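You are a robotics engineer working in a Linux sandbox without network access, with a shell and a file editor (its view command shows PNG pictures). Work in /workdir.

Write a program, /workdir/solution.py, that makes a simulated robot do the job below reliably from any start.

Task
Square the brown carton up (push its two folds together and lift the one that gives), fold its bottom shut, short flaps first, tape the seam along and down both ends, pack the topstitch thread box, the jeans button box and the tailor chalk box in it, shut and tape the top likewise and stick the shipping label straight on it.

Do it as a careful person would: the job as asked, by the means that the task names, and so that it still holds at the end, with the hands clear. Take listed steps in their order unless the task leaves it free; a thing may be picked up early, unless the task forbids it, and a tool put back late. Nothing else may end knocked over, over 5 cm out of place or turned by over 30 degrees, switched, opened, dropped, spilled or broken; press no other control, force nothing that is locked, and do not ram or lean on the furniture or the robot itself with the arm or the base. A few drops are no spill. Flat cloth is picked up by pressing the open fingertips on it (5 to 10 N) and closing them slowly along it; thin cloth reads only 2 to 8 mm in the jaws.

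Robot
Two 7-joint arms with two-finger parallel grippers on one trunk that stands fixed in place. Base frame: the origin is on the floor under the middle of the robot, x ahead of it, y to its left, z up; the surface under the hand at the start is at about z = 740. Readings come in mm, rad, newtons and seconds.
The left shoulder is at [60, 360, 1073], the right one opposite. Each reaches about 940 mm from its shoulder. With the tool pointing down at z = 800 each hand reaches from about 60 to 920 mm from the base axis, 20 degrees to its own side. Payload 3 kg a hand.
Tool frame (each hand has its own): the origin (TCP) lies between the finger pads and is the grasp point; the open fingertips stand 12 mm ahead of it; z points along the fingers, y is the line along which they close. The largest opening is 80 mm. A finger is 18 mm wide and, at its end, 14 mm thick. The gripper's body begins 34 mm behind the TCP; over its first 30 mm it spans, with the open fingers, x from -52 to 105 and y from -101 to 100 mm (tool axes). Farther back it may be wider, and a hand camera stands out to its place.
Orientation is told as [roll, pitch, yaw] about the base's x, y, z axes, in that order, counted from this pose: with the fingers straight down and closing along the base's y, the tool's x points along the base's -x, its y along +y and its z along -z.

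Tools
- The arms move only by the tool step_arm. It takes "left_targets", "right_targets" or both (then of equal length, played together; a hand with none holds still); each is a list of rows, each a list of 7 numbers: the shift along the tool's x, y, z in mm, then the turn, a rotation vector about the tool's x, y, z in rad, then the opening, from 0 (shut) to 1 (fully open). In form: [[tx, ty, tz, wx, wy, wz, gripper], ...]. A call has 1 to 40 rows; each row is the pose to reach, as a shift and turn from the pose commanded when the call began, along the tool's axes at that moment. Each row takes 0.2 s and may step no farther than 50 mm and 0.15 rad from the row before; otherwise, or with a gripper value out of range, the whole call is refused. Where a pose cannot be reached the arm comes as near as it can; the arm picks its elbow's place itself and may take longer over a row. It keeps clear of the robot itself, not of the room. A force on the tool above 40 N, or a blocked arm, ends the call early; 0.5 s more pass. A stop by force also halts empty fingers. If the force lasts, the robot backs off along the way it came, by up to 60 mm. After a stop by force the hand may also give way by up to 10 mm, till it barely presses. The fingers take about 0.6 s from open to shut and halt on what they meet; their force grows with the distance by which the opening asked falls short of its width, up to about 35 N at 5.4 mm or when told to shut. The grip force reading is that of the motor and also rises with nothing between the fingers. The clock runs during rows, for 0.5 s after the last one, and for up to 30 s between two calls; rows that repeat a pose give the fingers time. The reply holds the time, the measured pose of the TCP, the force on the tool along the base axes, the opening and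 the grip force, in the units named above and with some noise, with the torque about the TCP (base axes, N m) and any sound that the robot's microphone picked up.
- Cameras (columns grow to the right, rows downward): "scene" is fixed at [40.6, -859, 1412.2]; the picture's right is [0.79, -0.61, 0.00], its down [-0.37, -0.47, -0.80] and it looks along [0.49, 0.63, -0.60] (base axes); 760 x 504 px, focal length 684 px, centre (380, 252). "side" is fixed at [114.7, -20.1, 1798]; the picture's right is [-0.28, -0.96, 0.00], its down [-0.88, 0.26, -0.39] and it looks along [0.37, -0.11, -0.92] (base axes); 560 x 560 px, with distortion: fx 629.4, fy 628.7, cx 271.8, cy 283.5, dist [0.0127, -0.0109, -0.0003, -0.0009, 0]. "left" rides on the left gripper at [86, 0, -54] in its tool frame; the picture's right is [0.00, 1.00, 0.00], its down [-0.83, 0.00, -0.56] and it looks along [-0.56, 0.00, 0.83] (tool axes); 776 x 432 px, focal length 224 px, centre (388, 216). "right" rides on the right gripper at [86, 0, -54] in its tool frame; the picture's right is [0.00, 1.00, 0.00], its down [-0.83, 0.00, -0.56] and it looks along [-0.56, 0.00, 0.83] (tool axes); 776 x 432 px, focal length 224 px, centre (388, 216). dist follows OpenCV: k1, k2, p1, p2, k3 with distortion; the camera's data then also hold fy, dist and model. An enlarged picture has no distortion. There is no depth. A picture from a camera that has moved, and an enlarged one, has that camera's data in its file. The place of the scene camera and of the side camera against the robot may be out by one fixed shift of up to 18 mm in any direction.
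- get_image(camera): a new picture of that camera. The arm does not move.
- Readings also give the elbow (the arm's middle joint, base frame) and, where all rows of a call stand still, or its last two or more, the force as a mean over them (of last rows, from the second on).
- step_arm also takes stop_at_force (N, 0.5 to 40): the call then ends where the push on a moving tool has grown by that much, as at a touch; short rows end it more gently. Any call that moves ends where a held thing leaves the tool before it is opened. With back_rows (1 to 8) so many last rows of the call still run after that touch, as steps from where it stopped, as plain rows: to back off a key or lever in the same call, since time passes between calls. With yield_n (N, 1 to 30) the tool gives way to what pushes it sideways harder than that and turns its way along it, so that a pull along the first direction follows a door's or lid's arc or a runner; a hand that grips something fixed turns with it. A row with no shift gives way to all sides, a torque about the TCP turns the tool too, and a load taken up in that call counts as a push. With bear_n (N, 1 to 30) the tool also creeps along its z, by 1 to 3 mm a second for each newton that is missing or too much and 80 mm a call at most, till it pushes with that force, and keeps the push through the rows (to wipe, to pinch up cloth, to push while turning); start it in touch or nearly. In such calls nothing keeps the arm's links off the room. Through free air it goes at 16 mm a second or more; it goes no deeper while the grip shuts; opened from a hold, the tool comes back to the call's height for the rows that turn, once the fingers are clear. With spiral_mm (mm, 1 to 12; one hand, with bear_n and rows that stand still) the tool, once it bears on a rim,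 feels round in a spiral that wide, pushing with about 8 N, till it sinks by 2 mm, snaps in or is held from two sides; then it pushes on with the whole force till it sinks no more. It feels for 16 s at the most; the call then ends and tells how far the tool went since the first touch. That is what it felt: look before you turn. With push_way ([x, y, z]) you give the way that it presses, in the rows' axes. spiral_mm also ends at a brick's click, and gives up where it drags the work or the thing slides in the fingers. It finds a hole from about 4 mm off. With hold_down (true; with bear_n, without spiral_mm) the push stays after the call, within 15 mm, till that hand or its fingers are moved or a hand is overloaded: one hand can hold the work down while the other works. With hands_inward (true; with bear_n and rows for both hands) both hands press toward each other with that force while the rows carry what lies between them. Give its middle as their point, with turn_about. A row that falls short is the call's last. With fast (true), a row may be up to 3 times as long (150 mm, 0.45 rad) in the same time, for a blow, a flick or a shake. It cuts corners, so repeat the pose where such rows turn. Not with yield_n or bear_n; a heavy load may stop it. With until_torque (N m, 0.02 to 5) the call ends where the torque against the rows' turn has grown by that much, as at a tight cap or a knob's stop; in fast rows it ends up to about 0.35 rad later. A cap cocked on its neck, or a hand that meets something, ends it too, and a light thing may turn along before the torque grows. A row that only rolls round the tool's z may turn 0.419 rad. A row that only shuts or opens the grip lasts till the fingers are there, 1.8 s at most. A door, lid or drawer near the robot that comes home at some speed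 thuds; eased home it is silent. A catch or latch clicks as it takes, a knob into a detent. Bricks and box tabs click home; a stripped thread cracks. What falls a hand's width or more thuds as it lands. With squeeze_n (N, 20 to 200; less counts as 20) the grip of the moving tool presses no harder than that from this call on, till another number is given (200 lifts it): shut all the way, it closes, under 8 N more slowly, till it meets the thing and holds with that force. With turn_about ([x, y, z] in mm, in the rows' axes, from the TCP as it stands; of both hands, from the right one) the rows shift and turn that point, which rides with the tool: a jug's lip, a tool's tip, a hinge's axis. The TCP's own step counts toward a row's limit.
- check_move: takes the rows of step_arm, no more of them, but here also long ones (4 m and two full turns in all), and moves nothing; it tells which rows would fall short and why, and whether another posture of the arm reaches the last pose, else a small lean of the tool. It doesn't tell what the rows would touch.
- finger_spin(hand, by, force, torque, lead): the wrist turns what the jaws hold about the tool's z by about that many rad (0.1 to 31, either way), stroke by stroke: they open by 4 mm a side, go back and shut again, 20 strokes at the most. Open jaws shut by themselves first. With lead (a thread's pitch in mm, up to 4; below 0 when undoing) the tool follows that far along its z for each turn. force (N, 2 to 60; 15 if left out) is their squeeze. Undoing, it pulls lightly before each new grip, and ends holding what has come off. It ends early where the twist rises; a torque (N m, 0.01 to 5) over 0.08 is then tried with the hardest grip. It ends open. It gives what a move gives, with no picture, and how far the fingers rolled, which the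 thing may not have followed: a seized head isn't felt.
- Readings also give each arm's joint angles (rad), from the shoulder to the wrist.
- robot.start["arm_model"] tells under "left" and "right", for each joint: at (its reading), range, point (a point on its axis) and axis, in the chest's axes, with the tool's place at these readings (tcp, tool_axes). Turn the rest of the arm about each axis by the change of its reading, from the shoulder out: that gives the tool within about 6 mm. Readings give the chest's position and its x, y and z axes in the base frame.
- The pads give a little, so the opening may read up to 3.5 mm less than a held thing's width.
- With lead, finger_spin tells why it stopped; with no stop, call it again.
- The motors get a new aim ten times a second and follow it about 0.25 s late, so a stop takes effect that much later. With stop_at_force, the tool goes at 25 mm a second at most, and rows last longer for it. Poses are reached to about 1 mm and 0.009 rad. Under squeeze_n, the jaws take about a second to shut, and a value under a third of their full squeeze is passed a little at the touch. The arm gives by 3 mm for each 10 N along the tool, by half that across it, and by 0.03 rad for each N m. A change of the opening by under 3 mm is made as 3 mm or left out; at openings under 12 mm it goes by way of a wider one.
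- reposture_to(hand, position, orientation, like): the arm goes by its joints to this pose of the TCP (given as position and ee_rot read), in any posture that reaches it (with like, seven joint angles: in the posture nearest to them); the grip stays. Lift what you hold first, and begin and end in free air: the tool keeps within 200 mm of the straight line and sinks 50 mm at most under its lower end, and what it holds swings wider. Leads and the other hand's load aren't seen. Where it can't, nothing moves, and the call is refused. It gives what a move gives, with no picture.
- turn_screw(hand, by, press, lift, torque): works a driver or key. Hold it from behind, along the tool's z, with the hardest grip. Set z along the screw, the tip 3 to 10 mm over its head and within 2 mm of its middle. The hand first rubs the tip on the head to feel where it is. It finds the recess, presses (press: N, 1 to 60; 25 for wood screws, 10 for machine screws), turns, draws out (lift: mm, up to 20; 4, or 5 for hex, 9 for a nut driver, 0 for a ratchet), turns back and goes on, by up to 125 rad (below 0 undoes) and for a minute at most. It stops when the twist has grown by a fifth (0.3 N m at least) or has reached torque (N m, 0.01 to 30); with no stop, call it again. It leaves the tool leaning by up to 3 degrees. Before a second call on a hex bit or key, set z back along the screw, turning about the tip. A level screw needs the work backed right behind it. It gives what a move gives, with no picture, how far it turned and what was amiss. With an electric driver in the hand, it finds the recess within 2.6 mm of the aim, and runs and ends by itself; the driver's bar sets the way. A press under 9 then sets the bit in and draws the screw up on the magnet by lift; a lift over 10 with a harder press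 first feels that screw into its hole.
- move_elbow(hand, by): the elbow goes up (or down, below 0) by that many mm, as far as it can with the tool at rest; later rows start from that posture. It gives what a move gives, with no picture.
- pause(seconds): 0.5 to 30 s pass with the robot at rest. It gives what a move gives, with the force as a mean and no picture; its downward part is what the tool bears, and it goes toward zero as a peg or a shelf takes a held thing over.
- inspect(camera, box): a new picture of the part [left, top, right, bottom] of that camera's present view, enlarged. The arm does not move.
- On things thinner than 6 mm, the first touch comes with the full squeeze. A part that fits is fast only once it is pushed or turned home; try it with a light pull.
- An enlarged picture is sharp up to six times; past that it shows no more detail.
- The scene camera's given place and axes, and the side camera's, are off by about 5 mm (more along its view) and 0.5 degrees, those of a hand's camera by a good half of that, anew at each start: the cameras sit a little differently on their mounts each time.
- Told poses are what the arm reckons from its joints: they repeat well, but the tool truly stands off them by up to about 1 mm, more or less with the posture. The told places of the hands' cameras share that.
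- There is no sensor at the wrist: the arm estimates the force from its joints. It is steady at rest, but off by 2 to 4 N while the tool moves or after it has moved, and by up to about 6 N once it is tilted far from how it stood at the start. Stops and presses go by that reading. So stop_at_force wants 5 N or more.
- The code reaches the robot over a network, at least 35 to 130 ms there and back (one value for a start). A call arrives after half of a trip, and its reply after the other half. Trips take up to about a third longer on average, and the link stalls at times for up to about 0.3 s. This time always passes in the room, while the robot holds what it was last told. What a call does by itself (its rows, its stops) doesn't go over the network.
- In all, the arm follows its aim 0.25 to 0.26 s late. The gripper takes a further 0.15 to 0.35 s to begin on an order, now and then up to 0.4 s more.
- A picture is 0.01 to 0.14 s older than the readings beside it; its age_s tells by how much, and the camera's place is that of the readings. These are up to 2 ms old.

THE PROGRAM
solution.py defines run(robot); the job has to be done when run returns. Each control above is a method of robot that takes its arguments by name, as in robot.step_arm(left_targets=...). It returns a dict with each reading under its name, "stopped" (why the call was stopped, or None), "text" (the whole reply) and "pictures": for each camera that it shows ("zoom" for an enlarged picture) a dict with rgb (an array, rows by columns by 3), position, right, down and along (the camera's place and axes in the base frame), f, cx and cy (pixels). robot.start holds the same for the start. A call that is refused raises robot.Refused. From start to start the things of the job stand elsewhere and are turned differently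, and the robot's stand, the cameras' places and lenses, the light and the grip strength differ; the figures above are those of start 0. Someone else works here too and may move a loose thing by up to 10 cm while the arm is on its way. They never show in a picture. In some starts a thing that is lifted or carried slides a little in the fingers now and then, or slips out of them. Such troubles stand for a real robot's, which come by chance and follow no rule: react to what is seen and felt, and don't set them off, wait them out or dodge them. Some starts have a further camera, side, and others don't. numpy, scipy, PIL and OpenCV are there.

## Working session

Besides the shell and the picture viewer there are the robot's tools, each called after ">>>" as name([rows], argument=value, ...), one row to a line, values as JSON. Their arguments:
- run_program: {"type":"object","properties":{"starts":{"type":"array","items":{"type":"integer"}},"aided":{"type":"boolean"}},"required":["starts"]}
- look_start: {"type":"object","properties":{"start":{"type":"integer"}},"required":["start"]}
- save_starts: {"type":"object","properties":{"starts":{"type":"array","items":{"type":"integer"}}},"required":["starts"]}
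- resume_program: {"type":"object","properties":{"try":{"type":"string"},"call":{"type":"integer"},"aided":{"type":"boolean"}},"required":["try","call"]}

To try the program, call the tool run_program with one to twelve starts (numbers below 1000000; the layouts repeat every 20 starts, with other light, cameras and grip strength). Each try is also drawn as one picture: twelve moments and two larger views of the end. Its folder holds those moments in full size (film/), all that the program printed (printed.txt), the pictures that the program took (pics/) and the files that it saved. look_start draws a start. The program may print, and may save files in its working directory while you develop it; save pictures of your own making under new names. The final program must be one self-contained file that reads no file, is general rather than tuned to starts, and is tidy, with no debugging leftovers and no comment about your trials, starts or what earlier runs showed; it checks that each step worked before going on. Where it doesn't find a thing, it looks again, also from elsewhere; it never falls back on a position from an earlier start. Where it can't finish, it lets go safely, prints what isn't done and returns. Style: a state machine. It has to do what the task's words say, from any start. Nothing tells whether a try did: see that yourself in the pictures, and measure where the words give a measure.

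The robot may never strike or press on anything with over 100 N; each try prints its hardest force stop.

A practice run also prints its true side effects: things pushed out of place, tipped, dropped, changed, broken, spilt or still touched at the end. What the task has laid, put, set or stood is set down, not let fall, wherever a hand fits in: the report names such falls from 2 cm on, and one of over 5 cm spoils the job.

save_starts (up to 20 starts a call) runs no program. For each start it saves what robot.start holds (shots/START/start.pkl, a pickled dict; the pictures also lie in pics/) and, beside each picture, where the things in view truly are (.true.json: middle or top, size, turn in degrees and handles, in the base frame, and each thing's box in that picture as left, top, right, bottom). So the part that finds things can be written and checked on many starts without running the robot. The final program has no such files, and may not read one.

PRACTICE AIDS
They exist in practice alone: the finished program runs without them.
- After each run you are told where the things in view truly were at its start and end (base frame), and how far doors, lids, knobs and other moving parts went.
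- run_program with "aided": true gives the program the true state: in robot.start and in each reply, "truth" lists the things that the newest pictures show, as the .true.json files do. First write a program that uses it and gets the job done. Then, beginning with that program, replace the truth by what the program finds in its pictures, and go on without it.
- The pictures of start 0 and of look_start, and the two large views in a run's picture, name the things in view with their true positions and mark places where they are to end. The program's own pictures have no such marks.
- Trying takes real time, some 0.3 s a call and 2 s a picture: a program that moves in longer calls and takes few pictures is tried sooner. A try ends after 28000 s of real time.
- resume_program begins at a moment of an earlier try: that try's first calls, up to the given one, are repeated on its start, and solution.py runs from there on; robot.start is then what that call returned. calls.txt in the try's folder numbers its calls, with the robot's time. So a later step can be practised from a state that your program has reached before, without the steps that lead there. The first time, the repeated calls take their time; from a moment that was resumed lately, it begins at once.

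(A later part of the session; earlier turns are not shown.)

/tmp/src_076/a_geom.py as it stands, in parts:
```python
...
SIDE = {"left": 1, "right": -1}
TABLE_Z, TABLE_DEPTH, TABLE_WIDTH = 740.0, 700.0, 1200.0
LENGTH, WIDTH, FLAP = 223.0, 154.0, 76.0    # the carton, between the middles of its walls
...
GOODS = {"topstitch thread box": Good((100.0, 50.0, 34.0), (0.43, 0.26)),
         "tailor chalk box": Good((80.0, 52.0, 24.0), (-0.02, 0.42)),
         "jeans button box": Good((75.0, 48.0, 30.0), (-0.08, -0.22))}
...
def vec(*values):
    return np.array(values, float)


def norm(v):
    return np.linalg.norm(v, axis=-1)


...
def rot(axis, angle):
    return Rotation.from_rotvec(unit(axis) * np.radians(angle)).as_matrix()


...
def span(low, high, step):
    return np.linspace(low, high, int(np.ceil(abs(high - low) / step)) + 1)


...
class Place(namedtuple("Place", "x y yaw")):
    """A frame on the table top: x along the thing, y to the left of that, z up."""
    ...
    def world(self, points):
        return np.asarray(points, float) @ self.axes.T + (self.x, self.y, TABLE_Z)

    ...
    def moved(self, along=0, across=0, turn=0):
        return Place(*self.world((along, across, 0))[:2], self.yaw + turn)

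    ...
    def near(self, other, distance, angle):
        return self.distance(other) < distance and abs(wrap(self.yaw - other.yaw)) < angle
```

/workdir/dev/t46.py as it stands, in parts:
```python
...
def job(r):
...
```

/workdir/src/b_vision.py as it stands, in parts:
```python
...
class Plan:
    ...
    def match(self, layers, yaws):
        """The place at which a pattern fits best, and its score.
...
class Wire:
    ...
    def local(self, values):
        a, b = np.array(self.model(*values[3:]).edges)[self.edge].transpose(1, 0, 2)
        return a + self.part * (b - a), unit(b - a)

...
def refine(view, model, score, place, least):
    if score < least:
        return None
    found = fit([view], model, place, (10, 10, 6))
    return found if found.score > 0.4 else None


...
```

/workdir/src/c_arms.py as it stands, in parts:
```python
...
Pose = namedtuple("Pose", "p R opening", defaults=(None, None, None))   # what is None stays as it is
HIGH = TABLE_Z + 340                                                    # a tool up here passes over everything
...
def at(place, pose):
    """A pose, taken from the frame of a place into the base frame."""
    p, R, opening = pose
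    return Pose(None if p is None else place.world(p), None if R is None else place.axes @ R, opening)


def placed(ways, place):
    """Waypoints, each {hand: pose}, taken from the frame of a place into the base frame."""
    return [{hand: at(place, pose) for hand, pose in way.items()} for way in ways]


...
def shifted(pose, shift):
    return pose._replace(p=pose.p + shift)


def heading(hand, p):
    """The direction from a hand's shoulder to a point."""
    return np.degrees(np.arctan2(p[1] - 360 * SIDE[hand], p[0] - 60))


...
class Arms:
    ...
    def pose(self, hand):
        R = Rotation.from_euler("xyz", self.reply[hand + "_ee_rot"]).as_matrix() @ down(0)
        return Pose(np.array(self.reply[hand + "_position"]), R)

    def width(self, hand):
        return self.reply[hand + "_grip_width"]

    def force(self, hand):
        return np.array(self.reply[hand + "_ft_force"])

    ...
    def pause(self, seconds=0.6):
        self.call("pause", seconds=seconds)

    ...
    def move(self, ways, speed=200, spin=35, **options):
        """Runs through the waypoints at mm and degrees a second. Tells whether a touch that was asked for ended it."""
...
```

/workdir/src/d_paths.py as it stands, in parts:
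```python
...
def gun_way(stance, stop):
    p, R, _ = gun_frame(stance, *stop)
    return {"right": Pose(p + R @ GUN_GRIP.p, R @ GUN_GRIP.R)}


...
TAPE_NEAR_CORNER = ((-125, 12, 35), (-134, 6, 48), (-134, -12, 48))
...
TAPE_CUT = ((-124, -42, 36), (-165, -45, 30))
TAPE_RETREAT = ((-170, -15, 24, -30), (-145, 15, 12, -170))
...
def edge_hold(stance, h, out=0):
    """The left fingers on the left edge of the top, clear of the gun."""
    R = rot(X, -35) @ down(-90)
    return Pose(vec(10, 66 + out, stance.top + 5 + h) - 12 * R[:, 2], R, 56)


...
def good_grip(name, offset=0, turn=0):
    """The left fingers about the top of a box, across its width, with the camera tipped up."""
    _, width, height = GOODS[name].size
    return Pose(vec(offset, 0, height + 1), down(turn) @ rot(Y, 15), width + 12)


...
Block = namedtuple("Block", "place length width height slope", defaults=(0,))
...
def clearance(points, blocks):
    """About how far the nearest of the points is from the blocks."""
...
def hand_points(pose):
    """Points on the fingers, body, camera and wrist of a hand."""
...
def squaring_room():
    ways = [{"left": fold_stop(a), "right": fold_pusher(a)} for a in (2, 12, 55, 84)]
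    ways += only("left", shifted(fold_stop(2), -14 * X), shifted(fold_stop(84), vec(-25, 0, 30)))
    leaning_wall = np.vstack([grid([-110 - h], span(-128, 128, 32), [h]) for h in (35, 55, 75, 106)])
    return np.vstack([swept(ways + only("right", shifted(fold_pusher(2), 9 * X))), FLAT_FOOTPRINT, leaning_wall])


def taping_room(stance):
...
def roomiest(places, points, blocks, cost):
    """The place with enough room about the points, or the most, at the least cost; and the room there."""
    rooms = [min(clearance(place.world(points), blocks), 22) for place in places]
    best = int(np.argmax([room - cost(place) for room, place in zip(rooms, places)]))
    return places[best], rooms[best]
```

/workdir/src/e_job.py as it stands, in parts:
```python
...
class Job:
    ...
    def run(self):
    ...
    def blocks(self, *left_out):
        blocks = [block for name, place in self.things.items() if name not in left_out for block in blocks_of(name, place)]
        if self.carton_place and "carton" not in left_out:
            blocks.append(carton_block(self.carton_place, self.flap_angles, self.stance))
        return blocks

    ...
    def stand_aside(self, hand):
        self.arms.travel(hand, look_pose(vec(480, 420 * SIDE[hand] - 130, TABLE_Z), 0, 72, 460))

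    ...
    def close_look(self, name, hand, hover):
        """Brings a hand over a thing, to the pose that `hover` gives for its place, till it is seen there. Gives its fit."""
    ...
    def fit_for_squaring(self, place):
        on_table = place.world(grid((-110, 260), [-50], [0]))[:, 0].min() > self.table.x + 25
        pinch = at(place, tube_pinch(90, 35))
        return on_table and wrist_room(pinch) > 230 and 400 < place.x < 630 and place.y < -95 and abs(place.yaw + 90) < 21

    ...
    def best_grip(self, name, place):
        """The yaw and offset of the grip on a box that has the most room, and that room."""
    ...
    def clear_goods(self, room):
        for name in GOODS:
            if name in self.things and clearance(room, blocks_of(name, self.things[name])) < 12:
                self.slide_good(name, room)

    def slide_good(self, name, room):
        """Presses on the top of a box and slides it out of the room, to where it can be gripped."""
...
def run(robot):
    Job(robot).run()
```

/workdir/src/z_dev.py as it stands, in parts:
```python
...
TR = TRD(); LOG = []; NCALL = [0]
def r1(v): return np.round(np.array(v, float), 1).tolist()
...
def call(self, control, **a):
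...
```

```bash
cd /workdir && cat dev/mock.py && cat dev/build && ls runs | tail -15
```

```text
# runs solution.py against a kinematic mock with scripted perception; catches Python errors. args: layout [fail-probability seed]
import pickle,sys,os,json,numpy as np,random,io,contextlib
src=open('/workdir/solution.py').read(); G={}; exec(src,G); globals().update(G)
LAY={s%20:{k:Place(*map(float,v)) for k,v in l.items()} for s,l in pickle.load(open('/workdir/data/lay.pkl','rb')).items()}
S0=pickle.load(open('/workdir/shots/7/start.pkl','rb')); os.makedirs('/tmp/mock',exist_ok=True); os.chdir('/tmp/mock')
TRUE=list({e['name']:e for e in pickle.load(open('/workdir/runs/065_start7/views.pkl','rb'))[-1]['truth'].values()}.values())
def trial(lay,P,seed):
    rnd=random.Random(seed); L=dict(LAY[lay]); W=dict(angle=2,short=0,long=0,tape=False); job=[None]
    class Robot:
        class Refused(Exception): pass
        start=dict(S0)
        def __init__(s): s.r={k:v for k,v in S0.items() if k!='pictures'}; s.r.update(text='',stopped=None)
        def rep(s,**k): return {**s.r,'text':'heard: rip' if rnd.random()<.0 else '','truth':TRUE,**k}
        def set(s,h,p,R): s.r[h+'_position']=list(p); s.r[h+'_ee_rot']=Rotation.from_matrix(R@down(0)).as_euler('xyz')
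        def step_arm(s,**a):
            for h in HANDS:
                rows=a.get(h+'_targets')
                if not rows: continue
                assert len(rows)<=40; prev=np.zeros(6)
                for r in np.array(rows):
                    assert norm(r[:3]-prev[:3])<=50.01 and norm(rotvec(Rotation.from_rotvec(prev[3:6]).as_matrix().T@Rotation.from_rotvec(r[3:6]).as_matrix()))<=.1501,(r,prev); prev=r
                R=Rotation.from_euler('xyz',s.r[h+'_ee_rot']).as_matrix()@down(0)
                s.set(h,s.r[h+'_position']+R@r[:3],R@Rotation.from_rotvec(r[3:6]).as_matrix())
                j=job[0]; fr=sys._getframe(); names=[]
                while fr: names.append(fr.f_code.co_name); nm=fr.f_locals.get('name'); names+=[nm] if isinstance(nm,str) else []; fr=fr.f_back
                if r[6]>0: s.r[h+'_grip_width']=80*r[6]
                elif 'take' in names or 'label' in names:
                    s.r[h+'_grip_width']=22 if 'take_gun' in names else next((GOODS[n].size[1] for n in names if n in GOODS),0.4 if 'label' in names else 3)
            if rnd.random()<P: return s.rep(stopped='x',text=rnd.choice(['stopped','the held thing left the tool']))
            if a.get('stop_at_force') and ('square_up' in names and len(a)==2 and a['stop_at_force']==6): return s.rep(stopped='t',text='as much as was asked')
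            return s.rep()
        def reposture_to(s,hand,position,orientation,like): s.set(hand,position,Rotation.from_euler('xyz',orientation).as_matrix()@down(0)); return s.rep()
        def pause(s,seconds): return s.rep()
        def get_image(s,camera): return s.rep(pictures={camera:S0['pictures'][camera]})
        def inspect(s,camera,box): return s.rep(pictures={'zoom':S0['pictures'][camera]})
    class Wi: share=1
    F=lambda p: None if rnd.random()<3*P else Fit(p,[],.9,[Wi])
    init=Job.__init__
    def spy(self,r): init(self,r); job[0]=self
    G['Job'].__init__=spy
    def cur(n): return job[0].things.get(n,L[n])
    for n in FINDERS: G['FINDERS'][n]=lambda *a,n=n,**k:F(cur(n))
    def progress(state,**new):
        if rnd.random()>3*P and state in CALLED: W.update(new); CALLED.discard(state)
    CALLED=set()
    def lying(*a):
        progress('square_up',angle=90); return None if rnd.random()<3*P else Lying(cur('flat'),W['angle'],.9)
    def carton(views,guess,stance):
        progress('turn_over',short=0,long=0,tape=False); progress('flare',long=-40); progress('short_flaps',short=96); progress('long_flaps',long=52)
        return None if rnd.random()<3*P else Carton(guess,0,(W['short'],)*2,(W['long'],)*2,.9)
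    def sealed(views,guess,stance): return None if rnd.random()<3*P else Carton(guess,0,(90,90),(90,90),.9)
    pause=Arms.pause
    def sp(self,seconds=.6):
        if seconds>2: CALLED.add(sys._getframe(1).f_code.co_name)
        pause(self,seconds)
    G['Arms'].pause=sp
    to=Job.turn_over
    def turn(self): r=to(self); W.update(short=0,long=0); return r
    G['Job'].turn_over=turn
    G.update(find_table=lambda v:L['table'],find_leaflet=lambda *a:L.get('leaflet'),find_pads=lambda *a:None,calibrate=lambda s,p:({h:np.zeros(6) for h in HANDS},{n:f.place for _,n,f in s}),
      find_lying=lying,find_carton=carton,find_sealed=sealed,tape_share=lambda *a:float(rnd.random()>3*P),find_good=lambda v,n,xs,ys,h=0:(lambda f:f and f._replace(extras=h))(F(job[0].carton_place.moved(turn=-90))),
      find_label=lambda *a:W.update(lab=1),find_stuck_label=lambda v,p:F(p.moved(25,34)) if W.get("lab") else None)
    exec(open('/workdir/dev/mock_more.py').read(),{**globals(),**locals()})
    out=io.StringIO()
    if 'FAILS' in G: G['FAILS'].clear(); G['JOB'].clear(); G['LOG'].clear(); G['MAXFAIL']=999
    try:
        with contextlib.redirect_stdout(out),contextlib.redirect_stderr(out): G['run'](Robot())
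    finally: G['Job'].__init__=init; G['Arms'].pause=pause; G['Job'].turn_over=to
    t=out.getvalue()
    print(lay,P,seed,'ERROR '+t[t.index('Traceback'):][:900] if 'Traceback' in t else 'ok '+str([l[:70] for l in t.splitlines() if 'Not done' in l]),t[-60:].strip().splitlines()[-1:])
for a in sys.argv[1:] or ['7,0,0']:
    l,p,s=a.split(','); trial(int(l),float(p),int(s))
#!/usr/bin/env python3
# build [final] [stop=a,b] [truth=1] [maxfail=n] [resume=runs/xxx:call]
import sys,re,pickle,py_compile
o=dict(a.split('=') if '=' in a else (a,1) for a in sys.argv[1:])
s=''.join(open(f'/workdir/src/{f}.py').read() for f in ('a_geom','b_vision','c_arms','d_paths','e_job'))
if 'final' in o:
    s=re.sub(r'\n +self\.note\(.*','',s).replace('''
    def note(self, *words):
        pass
''','')
else:
    states=sorted(set(re.findall(r'return "(\w+)"',s)+re.findall(r'else "(\w+)"\n',s)+['survey'])-{'done'})
    res='None'
    if 'resume' in o:
        res=''
        for item in o['resume'].split(','):
            d,n,*ast=item.split(':'); S=pickle.load(open(f'/workdir/runs/{d}/snap.pkl','rb'))
            clock=float([l for l in open(f'/workdir/runs/{d}/calls.txt') if l.split()[0]==n][0].split()[1])
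            res+='(%r,%s,%s,%r),'%(clock,n,re.sub(r",'survey':<function.*?0x\w+>",'',S[max(k for k in S if k<=int(n))]),[m for m in ('gun','topstitch thread box','tailor chalk box','jeans button box') if m[:3] in ast])
        res='[%s]'%res
    s+='\nSTATES=%r; STOP=%r; VERBOSE=%s; MAXFAIL=%s; RESUME=%s\n'%(states,o.get('stop','').split(','),o.get('v',0),o.get('maxfail',2),res)+open('/workdir/src/z_dev.py').read()
if 'exp' in o: s+=open('/workdir/dev/%s.py'%o['exp']).read()
open('/workdir/solution.py','w').write(s); 
try: compile(s,'solution.py','exec')
except SyntaxError as e: print('SYNTAX',e.lineno,e.msg,(e.text or '')[:150])
077_start50
078_start55
079_start55
080_start59
080_start60
080_start61
080_start62
080_start63
080_start64
080_start67
080_start68
080_start69
080_start74
080_start75
080_start77
```

```bash
cd /workdir && cat dev/sub dev/mock_more.py; grep -ho "grip [0-9.]*" runs/0[6-8]*/printed.txt | awk '{print $2}' | sort -n | uniq | tr '\n' ' '; echo; grep -h "label (" runs/0[78]*/printed.txt | sed 's/.*label (/(/' | awk '{print $NF}' | sort | uniq -c | tr '\n' ' '; grep -n "wall\|top \|near\|down\|tape" runs/080_start63/notes.txt | head -30
```

```text
#!/usr/bin/env python3
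# sub file  (stdin: blocks "<<<<\nold\n====\nnew\n>>>>"), each old must match exactly once
import sys,re
t=sys.stdin.read(); f=None
for m in re.finditer(r'^@@ (?:src/)?(\w+)(?:\.py)?$|^<<<<\n(.*?)^====\n(.*?)^>>>>$',t,re.S|re.M):
    if m.group(1): f='/workdir/src/'+m.group(1)+'.py'; continue
    s=open(f).read(); old,new=m.group(2),m.group(3)
    if '\n....\n' in old:
        a,b=old.split('\n....\n'); 
        if s.count(a)!=1: print('FAIL start',s.count(a),a[:70]); continue
        i=s.index(a); j=s.find(b,i+len(a))
        if j<0: print('FAIL end',b[:70]); continue
        s=s[:i]+new+s[j+len(b):]
    else:
        if s.count(old)!=1: old,new=old[:-1],new[:-1]
        if s.count(old)!=1: print('FAIL',s.count(old),old[:70]); continue
        s=s.replace(old,new)
    open(f,'w').write(s)

20.0 21.4 21.8 22.4 22.7 23.0 24.5 25.2 25.5 26.1 26.4 26.8 28.9 29.7 29.8 30.3 30.6 31.0 34.6 35.0 35.7 37.1 39.6 40.0 40.7 40.8 42.7 43.6 
      1 0.48)      14 0.99)       4 1.0) 7:[137] wall 0 False [124,-1,133] [3,1,0] [0,-1,13]
8:[139] wall -3 False [121,0,133] [4,2,-1] [0,-1,13]
9:[141] wall -6 False [119,-1,134] [5,1,-1] [0,-1,13]
10:[143] wall -9 True [116,-1,133] [4,2,0] [0,-1,13]
11:[145] top [59,1,193] [1,0,8] 0 22
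12:[149] near [-87,-1,193] [0,0,10]
13:[154] wall 0 False [-125,-1,165] [-3,-1,0] [-2,2,19]
14:[156] wall 2 False [-123,-1,165] [-3,-1,0] [-2,2,19]
15:[158] wall 4 False [-122,-1,166] [-3,-2,-1] [-2,1,19]
16:[159] down [-120,-2,133] [-3,-1,0] [-2,2,19] 23
17:[177] tape 100 19 100
```

```bash
cd /workdir && for d in runs/080_start*; do echo "$d $(grep -ho 'grip [0-9.]*' $d/printed.txt | head -1): $(grep -h 'wall\|tape' $d/notes.txt | sed 's/^\[[0-9]*\] //; s/False/F/; s/True/T/; s/wall //' | awk '/tape/{printf "| %s %s %s || ",$2,$3,$4; next}{printf "%s%s%s ",$1,$2,$4}')"; done
```

```text
runs/080_start59 grip 21.8: 0F[3,1,0] -3F[4,0,0] -6T[4,3,-1] 0T[-5,-2,-1] | 100 100 100 || 
runs/080_start60 grip 40.8: 0F[2,0,0] -3T[4,1,0] 0T[-8,-1,1] | 100 100 100 || 0T[4,2,-1] 0T[-6,-2,0] | 100 100 100 || 
runs/080_start61 grip 35.7: 0F[3,3,-1] -3T[6,2,-2] 0T[-6,0,0] | 100 100 100 || 0F[5,2,-1] -3T[6,3,0] 0T[-7,0,2] | 100 100 100 || 
runs/080_start62 grip 43.6: 0T[5,0,-2] 0T[-6,-3,0] | 100 100 100 || 
runs/080_start63 grip 20.0: 0F[3,1,0] -3F[4,2,-1] -6F[5,1,-1] -9T[4,2,0] 0F[-3,-1,0] 2F[-3,-1,0] 4F[-3,-2,-1] | 100 19 100 || 
runs/080_start64 grip 30.6: 0F[2,0,1] -3T[3,0,0] 0T[-4,-2,-1] | 100 100 100 || 0F[5,-1,-2] -3T[6,0,-1] 0T[-4,-4,0] | 100 100 100 || 
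runs/080_start67 grip 21.4: 0F[4,2,-1] -3T[4,3,-1] 0T[-6,0,-2] | 100 100 100 || 0F[4,2,-1] -3T[4,2,0] 0T[-4,0,0] | 100 81 100 || 
runs/080_start68 grip 26.4: 0T[6,3,-2] 0T[-4,0,0] | 100 100 100 || 0F[3,0,0] -3T[4,0,0] 0T[-4,-3,1] | 100 100 100 || 
runs/080_start69 grip 23.0: 0F[6,2,0] -3T[6,2,-1] 0T[-3,-1,0] | 100 100 100 || 0F[4,0,-2] -3T[4,0,-2] 0T[-5,-2,1] | 100 100 100 || 
runs/080_start74 grip 39.6: 0F[2,1,-1] -3T[4,2,-1] 0T[-6,-2,2] | 100 100 100 || 0F[2,0,0] -3T[3,1,1] 0T[-6,-4,2] | 100 100 100 || 
runs/080_start75 grip 28.9: 0T[5,1,0] 0T[-6,-1,1] | 100 100 100 || 0T[3,1,0] 0T[-6,-2,0] | 100 100 100 || 
runs/080_start77 grip 37.1: 0F[2,2,0] -3T[4,1,0] 0T[-5,-1,2] | 100 100 100 || 0F[6,0,-1] -3T[7,1,-2] 0T[-5,-4,0] | 100 100 100 || 
```

```bash
cd /workdir && sed -n 150,161p runs/080_start63/calls.txt | cut -c1-150; ls dev/x*.py; cat > dev/x20.py <<'EOF'

def experiment(job):
    arms, stance = job.arms, job.stance
    if arms.robot.start["clock"] > CLOCK59:
        for i in range(4):
            r = arms.call("get_image", camera="scene"); t = TR["red tape gun"]
            print(i, r["clock"] if "clock" in r else "", t["centre"], t.get("yaw"), t.get("tilt"), t.get("handles"))
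            arms.pause(8)
        return job.run()
    p, R, _ = arms.pose("right"); w = gun_way(stance, TAPE_NEAR_CORNER[-1])["right"]
    M = R @ w.R.T; yaw = np.degrees(np.arctan2(M[1, 0], M[0, 0])); o = p - rot(Z, yaw) @ w.p
    place = Place(o[0], o[1], yaw); print(place, job.carton_place, o[2])
    arms.pause(); weight = arms.force("right")
    def go(stop, speed):
        arms.heard = ""
        arms.move(placed([gun_way(stance, stop)], place), speed=speed, spin=12); arms.pause()
        print(stop, speed, "rip" in arms.heard, "snap" in arms.heard, r1(arms.force("right") - weight), r1(arms.force("left")), r1(arms.width("right")))
        return "rip" in arms.heard
    for stop, speed in [((-123 + s, -12, 48), 12) for s in (0, 4, 8, 12)] + [((-134, -12, 48), 20), ((-119, -12, 48), 60), ((-134, -12, 58), 20)] + [((-123 + s, -12, 58), 12) for s in (0, 4, 8, 12)]:
        if go(stop, speed): break
    go((stop[0] + 1, -44, stop[2]), 20)
    go((-122, -44, 48), 20)
    for s in TAPE_CUT: go(s, 20)
    arms.move(placed([{"left": a, **gun_way(stance, b)} for a, b in zip((edge_hold(stance, 30), edge_hold(stance, 110, 120)), TAPE_RETREAT)], place), speed=90, spin=23)
    arms.call("get_image", camera="scene")
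EOF
grep -n "^549 \|^548 \|^550 " runs/080_start59/calls.txt | cut -c1-120
```

```text
150 318.9 s step_arm
151 320.9 s step_arm
152 329.4 s step_arm
153 331.0 s step_arm
154 332.2 s pause
155 332.9 s step_arm
156 334.1 s pause
157 334.9 s step_arm
158 336.0 s pause
159 338.4 s step_arm
160 341.9 s step_arm
161 344.9 s step_arm
dev/x1.py
dev/x2.py
dev/x3.py
dev/x4.py
dev/x5.py
dev/x6.py
dev/x7.py
dev/x8.py
dev/x9.py
548:548 1096.4 s reposture_to
549:549 1096.5 s get_image
```

```bash
cd /workdir && sed -i 's/CLOCK59/1000/' dev/x20.py && dev/sub <<'EOF'
@@ c_arms
<<<<
def upright_posture(hand, pose):
====
def reach_left(hand, pose):
    """By how much an arm could stretch farther than it does at this pose."""
    way = (pose.p - 210 * pose.R[:, 2] - (60, 360 * SIDE[hand], 1073)) @ pose.R
    return 719 - np.hypot(norm(way[:2]) - 88, way[2])


def within_reach(hand, pose):
    """The pose, drawn as far toward the shoulder as the arm needs."""
    nearer = (shifted(pose, -distance * (rot(Z, heading(hand, pose.p)) @ X)) for distance in range(0, 200, 10))
    return next((each for each in nearer if reach_left(hand, each) > 12), pose)


def upright_posture(hand, pose):
>>>>
<<<<
        low = {hand: Pose(vec(*self.aim[hand].p[:2], HIGH)) for hand in hands if self.aim[hand].p[2] < HIGH - 10}
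        if low:
            self.move([low])
====
        low = {hand: self.aim[hand] for hand in hands if self.aim[hand].p[2] < HIGH - 10}
        if low:
            self.move([{hand: within_reach(hand, pose._replace(p=vec(*pose.p[:2], h))) for hand, pose in low.items()}
                       for h in (max(HIGH - 100, *(pose.p[2] for pose in low.values())), HIGH)])
>>>>
<<<<
        p, R, opening = self.aim[hand]
        if norm(p - pose.p) < 3
====
        (p, R, opening), pose = self.aim[hand], within_reach(hand, pose)
        if norm(p - pose.p) < 3
>>>>
@@ d_paths
<<<<
def reach_left(hand, pose):
....
    return 719 - np.hypot(norm(way[:2]) - 88, way[2])


====
>>>>
<<<<
def blocks_of(name, place):
    """The room that a thing takes."""
====
def blocks_of(name, place):
    """The room that a thing takes."""
    if name == "flat":
        return [Block(place.moved(75), 374, 256, 12)]
>>>>
@@ e_job
<<<<
        if self.fit_for_squaring(flat) and clearance(flat.world(room), self.blocks()) > 9:
====
        if self.fit_for_squaring(flat) and clearance(flat.world(room), self.blocks("flat")) > 9:
>>>>
<<<<
        goal, gap = roomiest(places, room, self.blocks(), cost)
        if gap < 14:
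            goal, _ = roomiest(places, room, self.blocks(*GOODS), cost)
            self.clear_goods(goal.world(room))
====
        gaps = np.array([min(clearance(place.world(room), self.blocks("flat", *GOODS)), 14) for place in places])
        places = [place for place, gap in zip(places, gaps) if gap > gaps.max() - 2]
        goal, _ = roomiest(places, room, self.blocks("flat"), cost)
        self.clear_goods(goal.world(room))
>>>>
<<<<
            gap = min(clearance(place.world(points), self.blocks()) for place in route)
====
            gap = min(clearance(place.world(points), self.blocks("flat")) for place in route)
>>>>
<<<<
        self.work_place, _ = roomiest(places, taping_room(self.stance), self.blocks("carton"),
====
        self.work_place, _ = roomiest(places, taping_room(self.stance), self.blocks("carton", "flat"),
>>>>
<<<<
                gap = clearance(there.world(hand_points(good_grip(name, offset))), blocks)
====
                gap = min(clearance(there.world(hand_points(good_grip(name, offset))), blocks),
                          reach_left("left", at(there, shifted(good_grip(name, offset), 202 * Z))) - 8)
>>>>
<<<<
            if self.table.x + 70 < goal.x < 640 and goal.y < self.table.y + TABLE_WIDTH - 70:
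====
            if self.table.x + 70 < goal.x < 640 and min(place.y, -60) <= goal.y < self.table.y + TABLE_WIDTH - 70:
>>>>
@@ b_vision
<<<<
    return refine(view, lambda: top, *plan.match(layers, place.yaw + span(-45, 45, 3)), 0.45)
====
    found = refine(view, lambda: top, *plan.match(layers, place.yaw + span(-45, 45, 3)), 0.45)
    on_top = found and (abs(place.local(found.place.world((0, 0, 0)))[:2]) < (LENGTH / 2 - 20, WIDTH / 2 - 10)).all()
    return found if on_top and found.score > 0.6 else None
>>>>
EOF
cat > dev/mock_more.py <<'EOF'
import os
if os.environ.get('SLIDES'):
    def _spy(G):
        J=G['Job']
        if hasattr(J,'_sg'): return
        J._sg=J.slide_good; J._df=J.drag_flat
        def sg(self,name,room):
            a=self.things[name]; J._sg(self,name,room); b=self.things[name]
            print('  slide',name[:3],np.rint(a).tolist(),np.rint(np.subtract(b,a)[:2]).tolist(),'room',len(room) and round(clearance(room,blocks_of(name,b))),'grip',round(self.best_grip(name,b)[2]),file=sys.__stdout__)
        def df(self,a,b):
            print('  drag',np.rint(a).tolist(),np.rint(b).tolist(),'gap',round(clearance(b.world(squaring_room()),self.blocks('flat'))),file=sys.__stdout__); J._df(self,a,b)
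        J.slide_good=sg; J.drag_flat=df
    _spy(G)
EOF
dev/build maxfail=8 && time SLIDES=1 python3 dev/mock.py $(for i in $(seq 0 19); do echo $i,0,0; done) 2>&1 | cut -c1-250 | grep -v "ok \[\]"
```

```text
  slide tai [446.0, 3.0, 171.0] [0.0, 20.0] room 21 grip 15
  drag [402.0, -168.0, -87.0] [470.0, -300.0, -90.0] gap 21
  drag [440.0, -229.0, -103.0] [500.0, -230.0, -105.0] gap 23
  slide tai [469.0, 181.0, -109.0] [-20.0, 20.0] room 0 grip 12
  slide top [519.0, -17.0, 168.0] [20.0, 20.0] room 10 grip 13
  slide jea [390.0, -15.0, -4.0] [-20.0, 20.0] room 13 grip 28
  drag [460.0, -181.0, -91.0] [460.0, -200.0, -85.0] gap 10
  drag [480.0, -55.0, -90.0] [490.0, -190.0, -105.0] gap 29
  drag [579.0, -286.0, -61.0] [530.0, -300.0, -95.0] gap 22
  drag [434.0, -122.0, -110.0] [460.0, -190.0, -80.0] gap 24
  slide jea [504.0, 209.0, -3.0] [-40.0, 40.0] room 0 grip 12
  drag [429.0, -121.0, -84.0] [480.0, -190.0, -90.0] gap 28
  drag [485.0, -200.0, -90.0] [490.0, -220.0, -90.0] gap 24
  drag [483.0, -200.0, -95.0] [540.0, -250.0, -95.0] gap 22
  slide tai [427.0, -60.0, 35.0] [0.0, 80.0] room 31 grip 43
  drag [517.0, -285.0, -104.0] [500.0, -280.0, -90.0] gap 12
  drag [500.0, -113.0, -85.0] [490.0, -200.0, -100.0] gap 26
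  slide tai [547.0, 288.0, 53.0] [-40.0, 40.0] room 0 grip 12
  drag [439.0, -85.0, 7.0] [480.0, -150.0, -90.0] gap 26
  drag [450.0, -178.0, -75.0] [450.0, -250.0, -95.0] gap 24
  drag [456.0, -199.0, -86.0] [510.0, -290.0, -105.0] gap 25
  drag [561.0, -190.0, -69.0] [600.0, -230.0, -105.0] gap 22
  drag [400.0, -143.0, -80.0] [450.0, -240.0, -100.0] gap 23
  drag [471.0, -160.0, -63.0] [490.0, -190.0, -90.0] gap 23
Traceback (most recent call last):
  File "/workdir/dev/mock.py", line 72, in <module>
    l,p,s=a.split(','); trial(int(l),float(p),int(s))
                        ~~~~~^^^^^^^^^^^^^^^^^^^^^^^^
  File "/workdir/dev/mock.py", line 8, in trial
    rnd=random.Random(seed); L=dict(LAY[lay]); W=dict(angle=2,short=0,long=0,tape=False); job=[None]
                                    ~~~^^^^^
KeyError: 17
real	1m25.357s
user	1m23.827s
sys	0m1.100s
```

```bash
cd /workdir && dev/sub <<'EOF'
@@ e_job
<<<<
        self.clear_goods(goal.world(room))
        if flat.near(goal, 6, 2):
====
        for name in GOODS:
            if clearance(goal.world(room), blocks_of(name, self.things[name])) < 9:
                self.stand_aside("right")
                self.see_good(name)
                self.slide_good(name, goal.world(room))
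                self.see_good(name)
                return "place_flat"
        if flat.near(goal, 6, 2):
>>>>
<<<<
    def fetch_good(self, name):
....
        place, offset, gap = self.best_grip(name, self.close_look(name, "left", hover).place)
====
    def see_good(self, name):
        def hover(place):
            return at(self.best_grip(name, place)[0], shifted(good_grip(name), 150 * Z)._replace(opening=80))

        return self.close_look(name, "left", hover).place

    def fetch_good(self, name):
        """Grips a box on the table and gives the grip's offset; or slides a box free that has no room for that."""
        place, offset, gap = self.best_grip(name, self.see_good(name))
>>>>
<<<<
    def clear_goods(self, room):
....
                self.slide_good(name, room)

====
>>>>
EOF
dev/build maxfail=8 && SLIDES=1 python3 dev/mock.py 2,0,0 11,0.01,1 18,0,0 2>&1 | cut -c1-250; dev/build maxfail=3 resume=080_start63:152,080_start59:549:gun exp=x20 stop=label
```

```text
  slide top [519.0, -17.0, 168.0] [20.0, 20.0] room 10 grip 13
  drag [460.0, -181.0, -91.0] [440.0, -300.0, -100.0] gap 22
2 0.0 0 ok [] ['END t=0 calls=470 fails=[]']
  drag [439.0, -85.0, 7.0] [480.0, -150.0, -90.0] gap 26
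11 0.01 1 ok [] ["ils=['place_flat', 'turn_over', 'return_gun', 'return_gun']"]
  drag [346.0, -50.0, -87.0] [450.0, -180.0, -95.0] gap 29
18 0.0 0 ok [] ['END t=0 calls=1437 fails=[]']
```

>>> resume_program(try="080_start63", call=152, aided=true)

```text
start 63: the program ran to its end; ended at 374 s after 35 calls; force stops 0; side effects: kit gun on the floor; picture: runs/082_start63/film.png
truly, at the start (base frame, mm): brown carton middle [480.0, -55.0, 742.0], turned -90.0 degrees; topstitch thread box middle [483.0, 117.0, 757.0], turned -94.0 degrees; brown carton inside top [435.0, -55.0, 818.0], turned -90.0 degrees; jeans button box middle [332.0, 104.0, 755.0], turned -104.0 degrees; tailor chalk box middle [342.0, 305.0, 752.0], turned -58.0 degrees; shipping label middle [645.0, 180.0, 815.0], turned -90.0 degrees; brown carton back top flap middle [569.0, -205.0, 751.0], turned to 0.0 degrees (shut 90.0, open 0.0); brown carton right top flap middle [565.0, -240.0, 744.0], turned to -0.0 degrees (shut 90.0, open 0.0); brown carton back wall middle [480.0, -205.0, 751.0], turned to 178.0 degrees (shut 90.0, open 0.0); brown carton right wall middle [480.0, -240.0, 744.0], turned to 2.0 degrees (shut 90.0, open 0.0); brown carton front top flap middle [569.0, -55.0, 742.0], turned to 0.0 degrees (shut 90.0, open 0.0); brown carton back bottom flap middle [391.0, -205.0, 751.0], turned to 0.0 degrees (shut 90.0, open 0.0); brown carton right bottom flap middle [395.0, -240.0, 744.0], turned to -0.0 degrees (shut 90.0, open 0.0); brown carton left top flap middle [565.0, -20.0, 748.0], turned to 0.0 degrees (shut 90.0, open 0.0); carton leaflet middle [864.0, -150.0, 873.0], turned -90.0 degrees; brown carton left wall middle [480.0, -20.0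, 748.0], turned to 2.0 degrees (shut 90.0, open 0.0)
truly, at the end (base frame, mm): brown carton middle [478.0, -165.0, 866.0], turned -161.0 degrees; topstitch thread box middle [483.0, 117.0, 757.0], turned -94.0 degrees; brown carton inside top [502.0, -237.0, 911.0], turned -161.0 degrees; jeans button box middle [332.0, 104.0, 755.0], turned -104.0 degrees; tailor chalk box middle [342.0, 305.0, 752.0], turned -58.0 degrees; shipping label middle [645.0, 180.0, 815.0], turned -90.0 degrees; brown carton front bottom flap middle [490.0, -201.0, 917.0], turned to 90.3 degrees (shut 90.0, open 0.0); brown carton left bottom flap middle [569.0, -213.0, 910.0], turned to 94.2 degrees (shut 90.0, open 0.0); brown carton right bottom flap middle [430.0, -263.0, 909.0], turned to 96.8 degrees (shut 90.0, open 0.0); brown carton back bottom flap middle [509.0, -276.0, 917.0], turned to 90.4 degrees (shut 90.0, open 0.0); brown carton left wall middle [605.0, -203.0, 866.0], turned to 87.5 degrees (shut 90.0, open 0.0); brown carton front top flap middle [478.0, -165.0, 778.0], turned to 0.5 degrees (shut 90.0, open 0.0); brown carton right wall middle [393.0, -274.0, 866.0], turned to 87.5 degrees (shut 90.0, open 0.0); brown carton back wall middle [521.0, -312.0, 866.0], turned to 92.5 degrees (shut 90.0, open 0.0); brown carton left top flap middle [605.0, -203.0, 782.0], turned to 0.0 degrees (shut 90.0, open 0.0); brown carton right top flap middle [393.0, -274.0, 782.0], turned to 0.0 degrees (shut 90.0, open 0.0)
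truly, parts that move: brown carton back top flap turns from 90 (shut) to 0 (open) degrees: 0 at the start, 0 to 0.6 on the way, 0.1 at the end; brown carton right top flap turns from 90 (shut) to 0 (open) degrees: -0 at the start, -0 to -0 on the way, 0 at the end; brown carton back wall turns from 90 (shut) to 0 (open) degrees: 178 at the start, 45.1 to 178 on the way, 92.5 at the end; brown carton right wall turns from 90 (shut) to 0 (open) degrees: 2 at the start, 2 to 134.9 on the way, 87.5 at the end; brown carton front top flap turns from 90 (shut) to 0 (open) degrees: 0 at the start, -0.2 to 1.2 on the way, 0.5 at the end; brown carton back bottom flap turns from 90 (shut) to 0 (open) degrees: 0 at the start, -2 to 90.5 on the way, 90.4 at the end; brown carton right bottom flap turns from 90 (shut) to 0 (open) degrees: -0 at the start, -0 to 164 on the way, 96.8 at the end; brown carton left top flap turns from 90 (shut) to 0 (open) degrees: 0 at the start, 0 to 0 on the way, 0 at the end
Place(x=np.float64(499.4450724885786), y=np.float64(-239.23009573142832), yaw=np.float64(18.73041400315714)) Place(x=500.1393621246093, y=-237.74797705256657, yaw=18.613763028182376) 738.6685310209893
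   [156] ['heard: snap, thud, thud']
(-123, -12, 48) 12 False True [-0.6, 0.1, 3.7] [-1.0, 1.8, 18.2] 79.9
(-119, -12, 48) 12 False False [-1.5, -0.3, 4.1] [-0.9, 2.1, 18.2] 79.9
(-115, -12, 48) 12 False False [-1.3, 0.6, 5.0] [-0.5, 2.1, 18.4] 79.9
(-111, -12, 48) 12 False False [-0.8, -0.4, 4.3] [-0.5, 2.2, 18.4] 79.9
(-134, -12, 48) 20 False False [-0.7, 0.9, 4.0] [-0.5, 2.0, 18.3] 79.9
(-119, -12, 48) 60 False False [-1.4, 0.3, 4.1] [-0.4, 2.0, 18.3] 79.9
(-134, -12, 58) 20 False False [-0.3, -0.5, 4.0] [-0.5, 2.2, 18.3] 79.9
(-123, -12, 58) 12 False False [-1.0, -0.3, 4.0] [-0.4, 2.2, 18.2] 79.9
(-119, -12, 58) 12 False False [-1.7, -0.6, 5.1] [-0.4, 2.0, 18.3] 79.9
(-115, -12, 58) 12 False False [-1.3, -0.3, 4.1] [-0.4, 2.0, 18.4] 79.9
(-111, -12, 58) 12 False False [-0.8, 0.2, 4.1] [-0.4, 1.9, 18.4] 79.9
(-110, -44, 58) 20 False False [0.0, 0.3, 4.3] [-0.4, 2.0, 18.4] 79.9
(-122, -44, 48) 20 False False [-1.0, 1.0, 3.3] [-0.4, 2.0, 18.3] 79.9
(-124, -42, 36) 20 False False [0.1, 0.0, 4.1] [-0.4, 2.0, 18.4] 79.9
(-165, -45, 30) 20 False False [0.8, 0.0, 4.2] [-0.3, 2.1, 18.2] 79.9
END t=374 calls=187 fails=[]
```

>>> resume_program(try="080_start59", call=549, aided=true)

```text
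start 59: the program ran to its end; ended at 1657 s after 253 calls; force stops 0; side effects: none; picture: runs/083_start59/film.png
truly, at the start (base frame, mm): brown carton middle [434.0, -261.0, 742.0], turned -71.0 degrees; topstitch thread box middle [506.0, 96.0, 757.0], turned 133.0 degrees; brown carton inside top [392.0, -276.0, 818.0], turned -71.0 degrees; jeans button box middle [509.0, -17.0, 755.0], turned 13.0 degrees; tailor chalk box middle [380.0, 49.0, 752.0], turned 167.0 degrees; shipping label middle [620.0, 108.0, 815.0], turned -94.0 degrees; label feeder middle [646.0, 107.0, 777.0], turned -94.0 degrees; brown carton back top flap middle [567.0, -373.0, 751.0], turned to 0.0 degrees (shut 90.0, open 0.0); brown carton back wall middle [484.0, -403.0, 751.0], turned to 178.0 degrees (shut 90.0, open 0.0); brown carton left top flap middle [502.0, -200.0, 748.0], turned to 0.0 degrees (shut 90.0, open 0.0); brown carton right wall middle [495.0, -436.0, 744.0], turned to 2.0 degrees (shut 90.0, open 0.0); brown carton left wall middle [422.0, -228.0, 748.0], turned to 2.0 degrees (shut 90.0, open 0.0); brown carton back bottom flap middle [400.0, -432.0, 751.0], turned to 0.0 degrees (shut 90.0, open 0.0); brown carton front top flap middle [518.0, -232.0, 742.0], turned to 0.0 degrees (shut 90.0, open 0.0); brown carton right bottom flap middle [415.0, -464.0, 744.0], turned to -0.0 degrees (shut 90.0, open 0.0); carton leaflet middle [813.0, -199.0, 873.0], turned -79.0 degrees
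truly, at the end (base frame, mm): brown carton middle [510.0, -345.0, 792.0], turned -163.0 degrees; topstitch thread box middle [491.0, -274.0, 761.0], turned -74.0 degrees; brown carton inside top [487.0, -271.0, 748.0], turned -163.0 degrees; jeans button box middle [490.0, -270.0, 817.0], turned -74.0 degrees; tailor chalk box middle [491.0, -269.0, 790.0], turned 106.0 degrees; shipping label middle [620.0, 108.0, 815.0], turned -94.0 degrees; brown carton front top flap middle [499.0, -308.0, 843.0], turned to 90.5 degrees (shut 90.0, open 0.0); brown carton left top flap middle [560.0, -247.0, 835.0], turned to 95.8 degrees (shut 90.0, open 0.0); brown carton right top flap middle [420.0, -294.0, 835.0], turned to 96.8 degrees (shut 90.0, open 0.0); brown carton back top flap middle [482.0, -232.0, 843.0], turned to 90.4 degrees (shut 90.0, open 0.0); red tape gun middle [695.0, -444.0, 775.0], turned -127.0 degrees; brown carton left wall middle [597.0, -237.0, 792.0], turned to 92.3 degrees (shut 90.0, open 0.0); brown carton right wall middle [383.0, -303.0, 792.0], turned to 92.3 degrees (shut 90.0, open 0.0); brown carton front bottom flap middle [499.0, -308.0, 742.0], turned to 90.0 degrees (shut 90.0, open 0.0); brown carton left bottom flap middle [560.0, -247.0, 747.0], turned to 92.3 degrees (shut 90.0, open 0.0); brown carton back wall middle [470.0, -196.0, 792.0], turned to 87.7 degrees (shut 90.0, open 0.0)
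truly, parts that move: brown carton back top flap turns from 90 (shut) to 0 (open) degrees: 0 at the start, -74.5 to 90.5 on the way, 90.4 at the end; brown carton back wall turns from 90 (shut) to 0 (open) degrees: 178 at the start, 45 to 178 on the way, 87.7 at the end; brown carton left top flap turns from 90 (shut) to 0 (open) degrees: 0 at the start, 0 to 162.7 on the way, 95.8 at the end; brown carton right wall turns from 90 (shut) to 0 (open) degrees: 2 at the start, 2 to 135 on the way, 92.3 at the end; brown carton left wall turns from 90 (shut) to 0 (open) degrees: 2 at the start, 2 to 135 on the way, 92.3 at the end; brown carton back bottom flap turns from 90 (shut) to 0 (open) degrees: 0 at the start, -2.1 to 90.5 on the way, 90 at the end; brown carton front top flap turns from 90 (shut) to 0 (open) degrees: 0 at the start, -74.1 to 90.5 on the way, 90.5 at the end; brown carton right bottom flap turns from 90 (shut) to 0 (open) degrees: -0 at the start, -0 to 164.3 on the way, 93.6 at the end
.5], [0.18, -0.57, 0.0, 2.49, 0.01, 1.26, 0.19]) ([650.0, -518.0, 996.7], [3.7, -1.9, 0.0], [-0.36, 0.6, 0.08, 1.36, 0.09, 1.69, -2.88])
tape: what the hand held slipped out
[602]   close gun [673.9, -528.6, 147.4] False err [-0.1, -0.6, -0.6]
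[626]   [639] SLID gun [[-206, 70, 137], [-274, 157, 227]] w 0.0
   [639] ['heard: thud', 'stopped in row 24 (right hand): the held thing left the tool; the commanded pose is now the measured one']
       ([408.7, -132.5, 1172.5], [2.3, -1.4, -2.6], [0.87, -0.03, 0.08, 1.91, 0.03, 1.0, -0.11]) ([546.9, -489.8, 1041.2], [2.6, -2.7, 3.0], [-0.81, 0.46, 0.35, 1.68, 0.53, 1.92, 0.56])
tape: what the hand held slipped out
   [641] SLID gun [[-212, 80, 134], [-285, 167, 224]] w 0.0
[644]   close gun [651.7, -413.9, -101.5] True err [2.7, 1.1, 0.5]
   [677] SLID gun [[24, 1, 0], [9, 0, 1]] w 22.0
   [678] SLID gun [[-34, 1, 3], [-11, 1, 6]] w 22.0
   [680] SLID gun [[143, 1, -127], [49, 0, -36]] w 22.0
   close gun [481.8, -628.9, -34.3] False err [1.8, 0.1, 0.7]
   [694] SLID gun [[23, -3, 41], [23, -7, 42]] w 0.0
   [694] ['stopped in row 17 (right hand): the held thing left the tool; the commanded pose is now the measured one']
       ([422.1, 289.8, 1121.1], [2.1, -0.7, -0.8], [0.18, -0.57, 0.01, 2.49, 0.02, 1.26, 0.18]) ([460.8, -794.2, 814.2], [3.6, 1.6, -1.2], [-1.72, 0.75, 0.8, 2.14, -0.67, 0.38, -0.57])
tape: what the hand held slipped out
[700]   close gun [487.1, -777.3, 7.6] False err [1.1, 0.7, -0.4]
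[724][736] <r> <rr> <r> <rrrrrrr> <r> <r> <s>[780]   tape 100 75 100
   [800] SLID gun [[-8, 0, 3], [-8, -1, 2]] w 22.0
   [801] SLID gun [[-235, 121, 46], [-313, 227, 107]] w 0.0
   [801] ['heard: thud', 'stopped in row 2 (right hand): the held thing left the tool; the commanded pose is now the measured one']
       ([422.1, 248.8, 1109.8], [1.3, -1.6, -0.3], [0.22, -0.53, 0.07, 2.49, 0.04, 1.22, 0.28]) ([550.5, -449.9, 1071.4], [4.1, -1.5, 0.4], [-0.1, 0.43, -0.48, 1.74, 0.92, 2.13, 0.6])
Traceback (most recent call last):
  File "solution.py", line 1743, in tape
    self.run_tape(carton.place)
    ~~~~~~~~~~~~~^^^^^^^^^^^^^^
  File "solution.py", line 1774, in run_tape
    arms.move(left(flap_press(stance, 110), flap_press(stance, 50)))
    ~~~~~~~~~^^^^^^^^^^^^^^^^^^^^^^^^^^^^^^^^^^^^^^^^^^^^^^^^^^^^^^^
  File "solution.py", line 801, in move
    raise Setback("what the hand held slipped out")
<run_path>.Setback: what the hand held slipped out
stopped
END t=1657 calls=802 fails=['tape', 'tape', 'tape', 'tape']
```

```bash
cd /workdir && head -12 runs/083_start59/printed.txt | cut -c1-220; cat runs/083_start59/notes.txt; ls runs/083_start59/pics | tail -12; cat dev/tv.py; sed -i 's/^    p, R, _ = arms.pose("right"); w = /    arms.aim["right"] = arms.aim["right"]._replace(opening=0); arms.aim["left"] = arms.aim["left"]._replace(opening=56)\n&/' dev/x20.py; dev/build maxfail=3 resume=080_start63:152 exp=x20
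```

```text
0  [571.0, -444.0, 1033.0] 109.0 92 [[556.0, -452.0, 1126.0]]
1  [571.0, -444.0, 1033.0] 108.0 92 [[556.0, -452.0, 1126.0]]
2  [571.0, -444.0, 1033.0] 108.0 92 [[556.0, -452.0, 1126.0]]
3  [571.0, -444.0, 1033.0] 109.0 92 [[556.0, -452.0, 1126.0]]
[559]   [560] MOVED red tape gun [571.0, -444.0, 1033.0] [690.0, -513.0, 767.0] -157.0 176
   [560] ['heard: thud']
   close gun [689.7, -516.2, 203.6] True err [-0.3, -3.2, 0.6]
   close gun [691.3, -523.4, 148.1] True err [1.3, -1.4, 0.1]
   [596] ['stopped in row 22 (right hand): the held thing left the tool; the commanded pose is now the measured one']
       ([422.3, 289.0, 1120.7], [1.4, 0.5, -1.5], [0.18, -0.57, 0.0, 2.49, 0.01, 1.26, 0.19]) ([650.0, -518.0, 996.7], [3.7, -1.9, 0.0], [-0.36, 0.6, 0.08, 1.36, 0.09, 1.69, -2.88])
tape: what the hand held slipped out
[602]   close gun [673.9, -528.6, 147.4] False err [-0.1, -0.6, -0.6]
[758] wall 0 False [125,1,58] [4,1,0] [1,1,11]
[760] wall -3 True [123,1,59] [4,4,0] [1,1,11]
[762] top [59,1,118] [-2,2,8] 0 22
[766] near [-87,1,118] [2,0,7]
[771] wall 0 True [-126,2,91] [-5,1,1] [-2,3,19]
[772] down [-124,1,59] [-3,0,2] [-2,3,19] 23
[790] tape 100 75 100
805_zoom.json
805_zoom.png
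848_zoom.json
848_zoom.png
849_zoom.json
849_zoom.png
852_zoom.json
852_zoom.png
855_zoom.json
855_zoom.png
864_scene.json
864_scene.png
import pickle,sys,time
for f in ('a_geom','b_vision'): exec(open(f'/workdir/src/{f}.py').read())
np.set_printoptions(precision=1,suppress=True,linewidth=170)
M0=np.zeros(6)
def err(f,t,dy=0,per=360):
    if f is None: return 'NONE'.ljust(22)
    return '%5.1f %5.1f %5.1f s%.2f'%(f.place.x-t['centre'][0],f.place.y-t['centre'][1],wrap(f.place.yaw-t['yaw']-dy,per),f.score)
def draw(view,model,vals,im=None,col=(0,255,0)):
    im=view.picture['rgb'].copy() if im is None else im
    for u,v in Wire(view,model,np.array(vals,float)).pixels(np.array(vals,float)): cv2.circle(im,(int(u*16),int(v*16)),10,col,-1,cv2.LINE_AA,4)
    return im
def mont(ims,c,name='a'):
    ims=list(ims)
    while len(ims)%c: ims.append(ims[0]*0)
    cv2.imwrite(f'/workdir/v/{name}.png',np.vstack([np.hstack(ims[i:i+c]) for i in range(0,len(ims),c)])[:,:,::-1])
def data():
    for s in range(20,40):
        if s!=37: yield s,pickle.load(open(f'/workdir/data/s{s}.pkl','rb'))

def logs(pat):
    import glob
    for r in sorted(glob.glob('/workdir/runs/'+pat)):
        L=pickle.load(open(r+'/views.pkl','rb'))
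        for e in L: e['pic']=dict(e['cam'],rgb=cv2.imdecode(e['png'],1))
        yield r.split('/')[-1],L
def true_things(T):
    P = lambda n, dy=0: Place(*T[n]["centre"][:2], T[n]["yaw"] + dy) if n in T else None
    return dict(gun=P("red tape gun"), label=P("shipping label", 90), flat=P("brown carton"), **{n: P(n) for n in GOODS})
def r1(v,n=1): return np.round(np.array(v,float),n).tolist()
def diff(a, b, per=360): return r1([a.x - b.x, a.y - b.y, wrap(a.yaw - b.yaw, per)]) if a and b else None
def true_carton(T, stance):
    e = "bottom" if stance[0] > 100 else "top"
    F = {n: T[f"{n} {e} flap"] for n in ("front", "back", "left", "right")}; P = {n: np.array(f["pivot"], float) for n, f in F.items()}
    c = (P["front"] + P["back"]) / 2; d = P["right"] - P["left"]; place = Place(c[0], c[1], np.degrees(np.arctan2(d[1], d[0]))).facing(-36)
    L = {n: place.local(p) for n, p in P.items()}
    s = sorted(("left", "right"), key=lambda n: L[n][0]); l = sorted(("front", "back"), key=lambda n: L[n][1])
    return place, [np.degrees((L[l[1]][0] - L[l[0]][0]) / 154)]+[F[n]["now"] for n in s+l]
def pairs(pat):
    for r,L in logs(pat):
        for a,b in zip(L,L[1:]):
            if a['hand']=='left' and b['hand']=='right' and b['n']==a['n']+1 and a['state']!='survey':
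                yield r,b,[View(e['pic'],e['mount'],e['opening']) for e in (a,b)]
```

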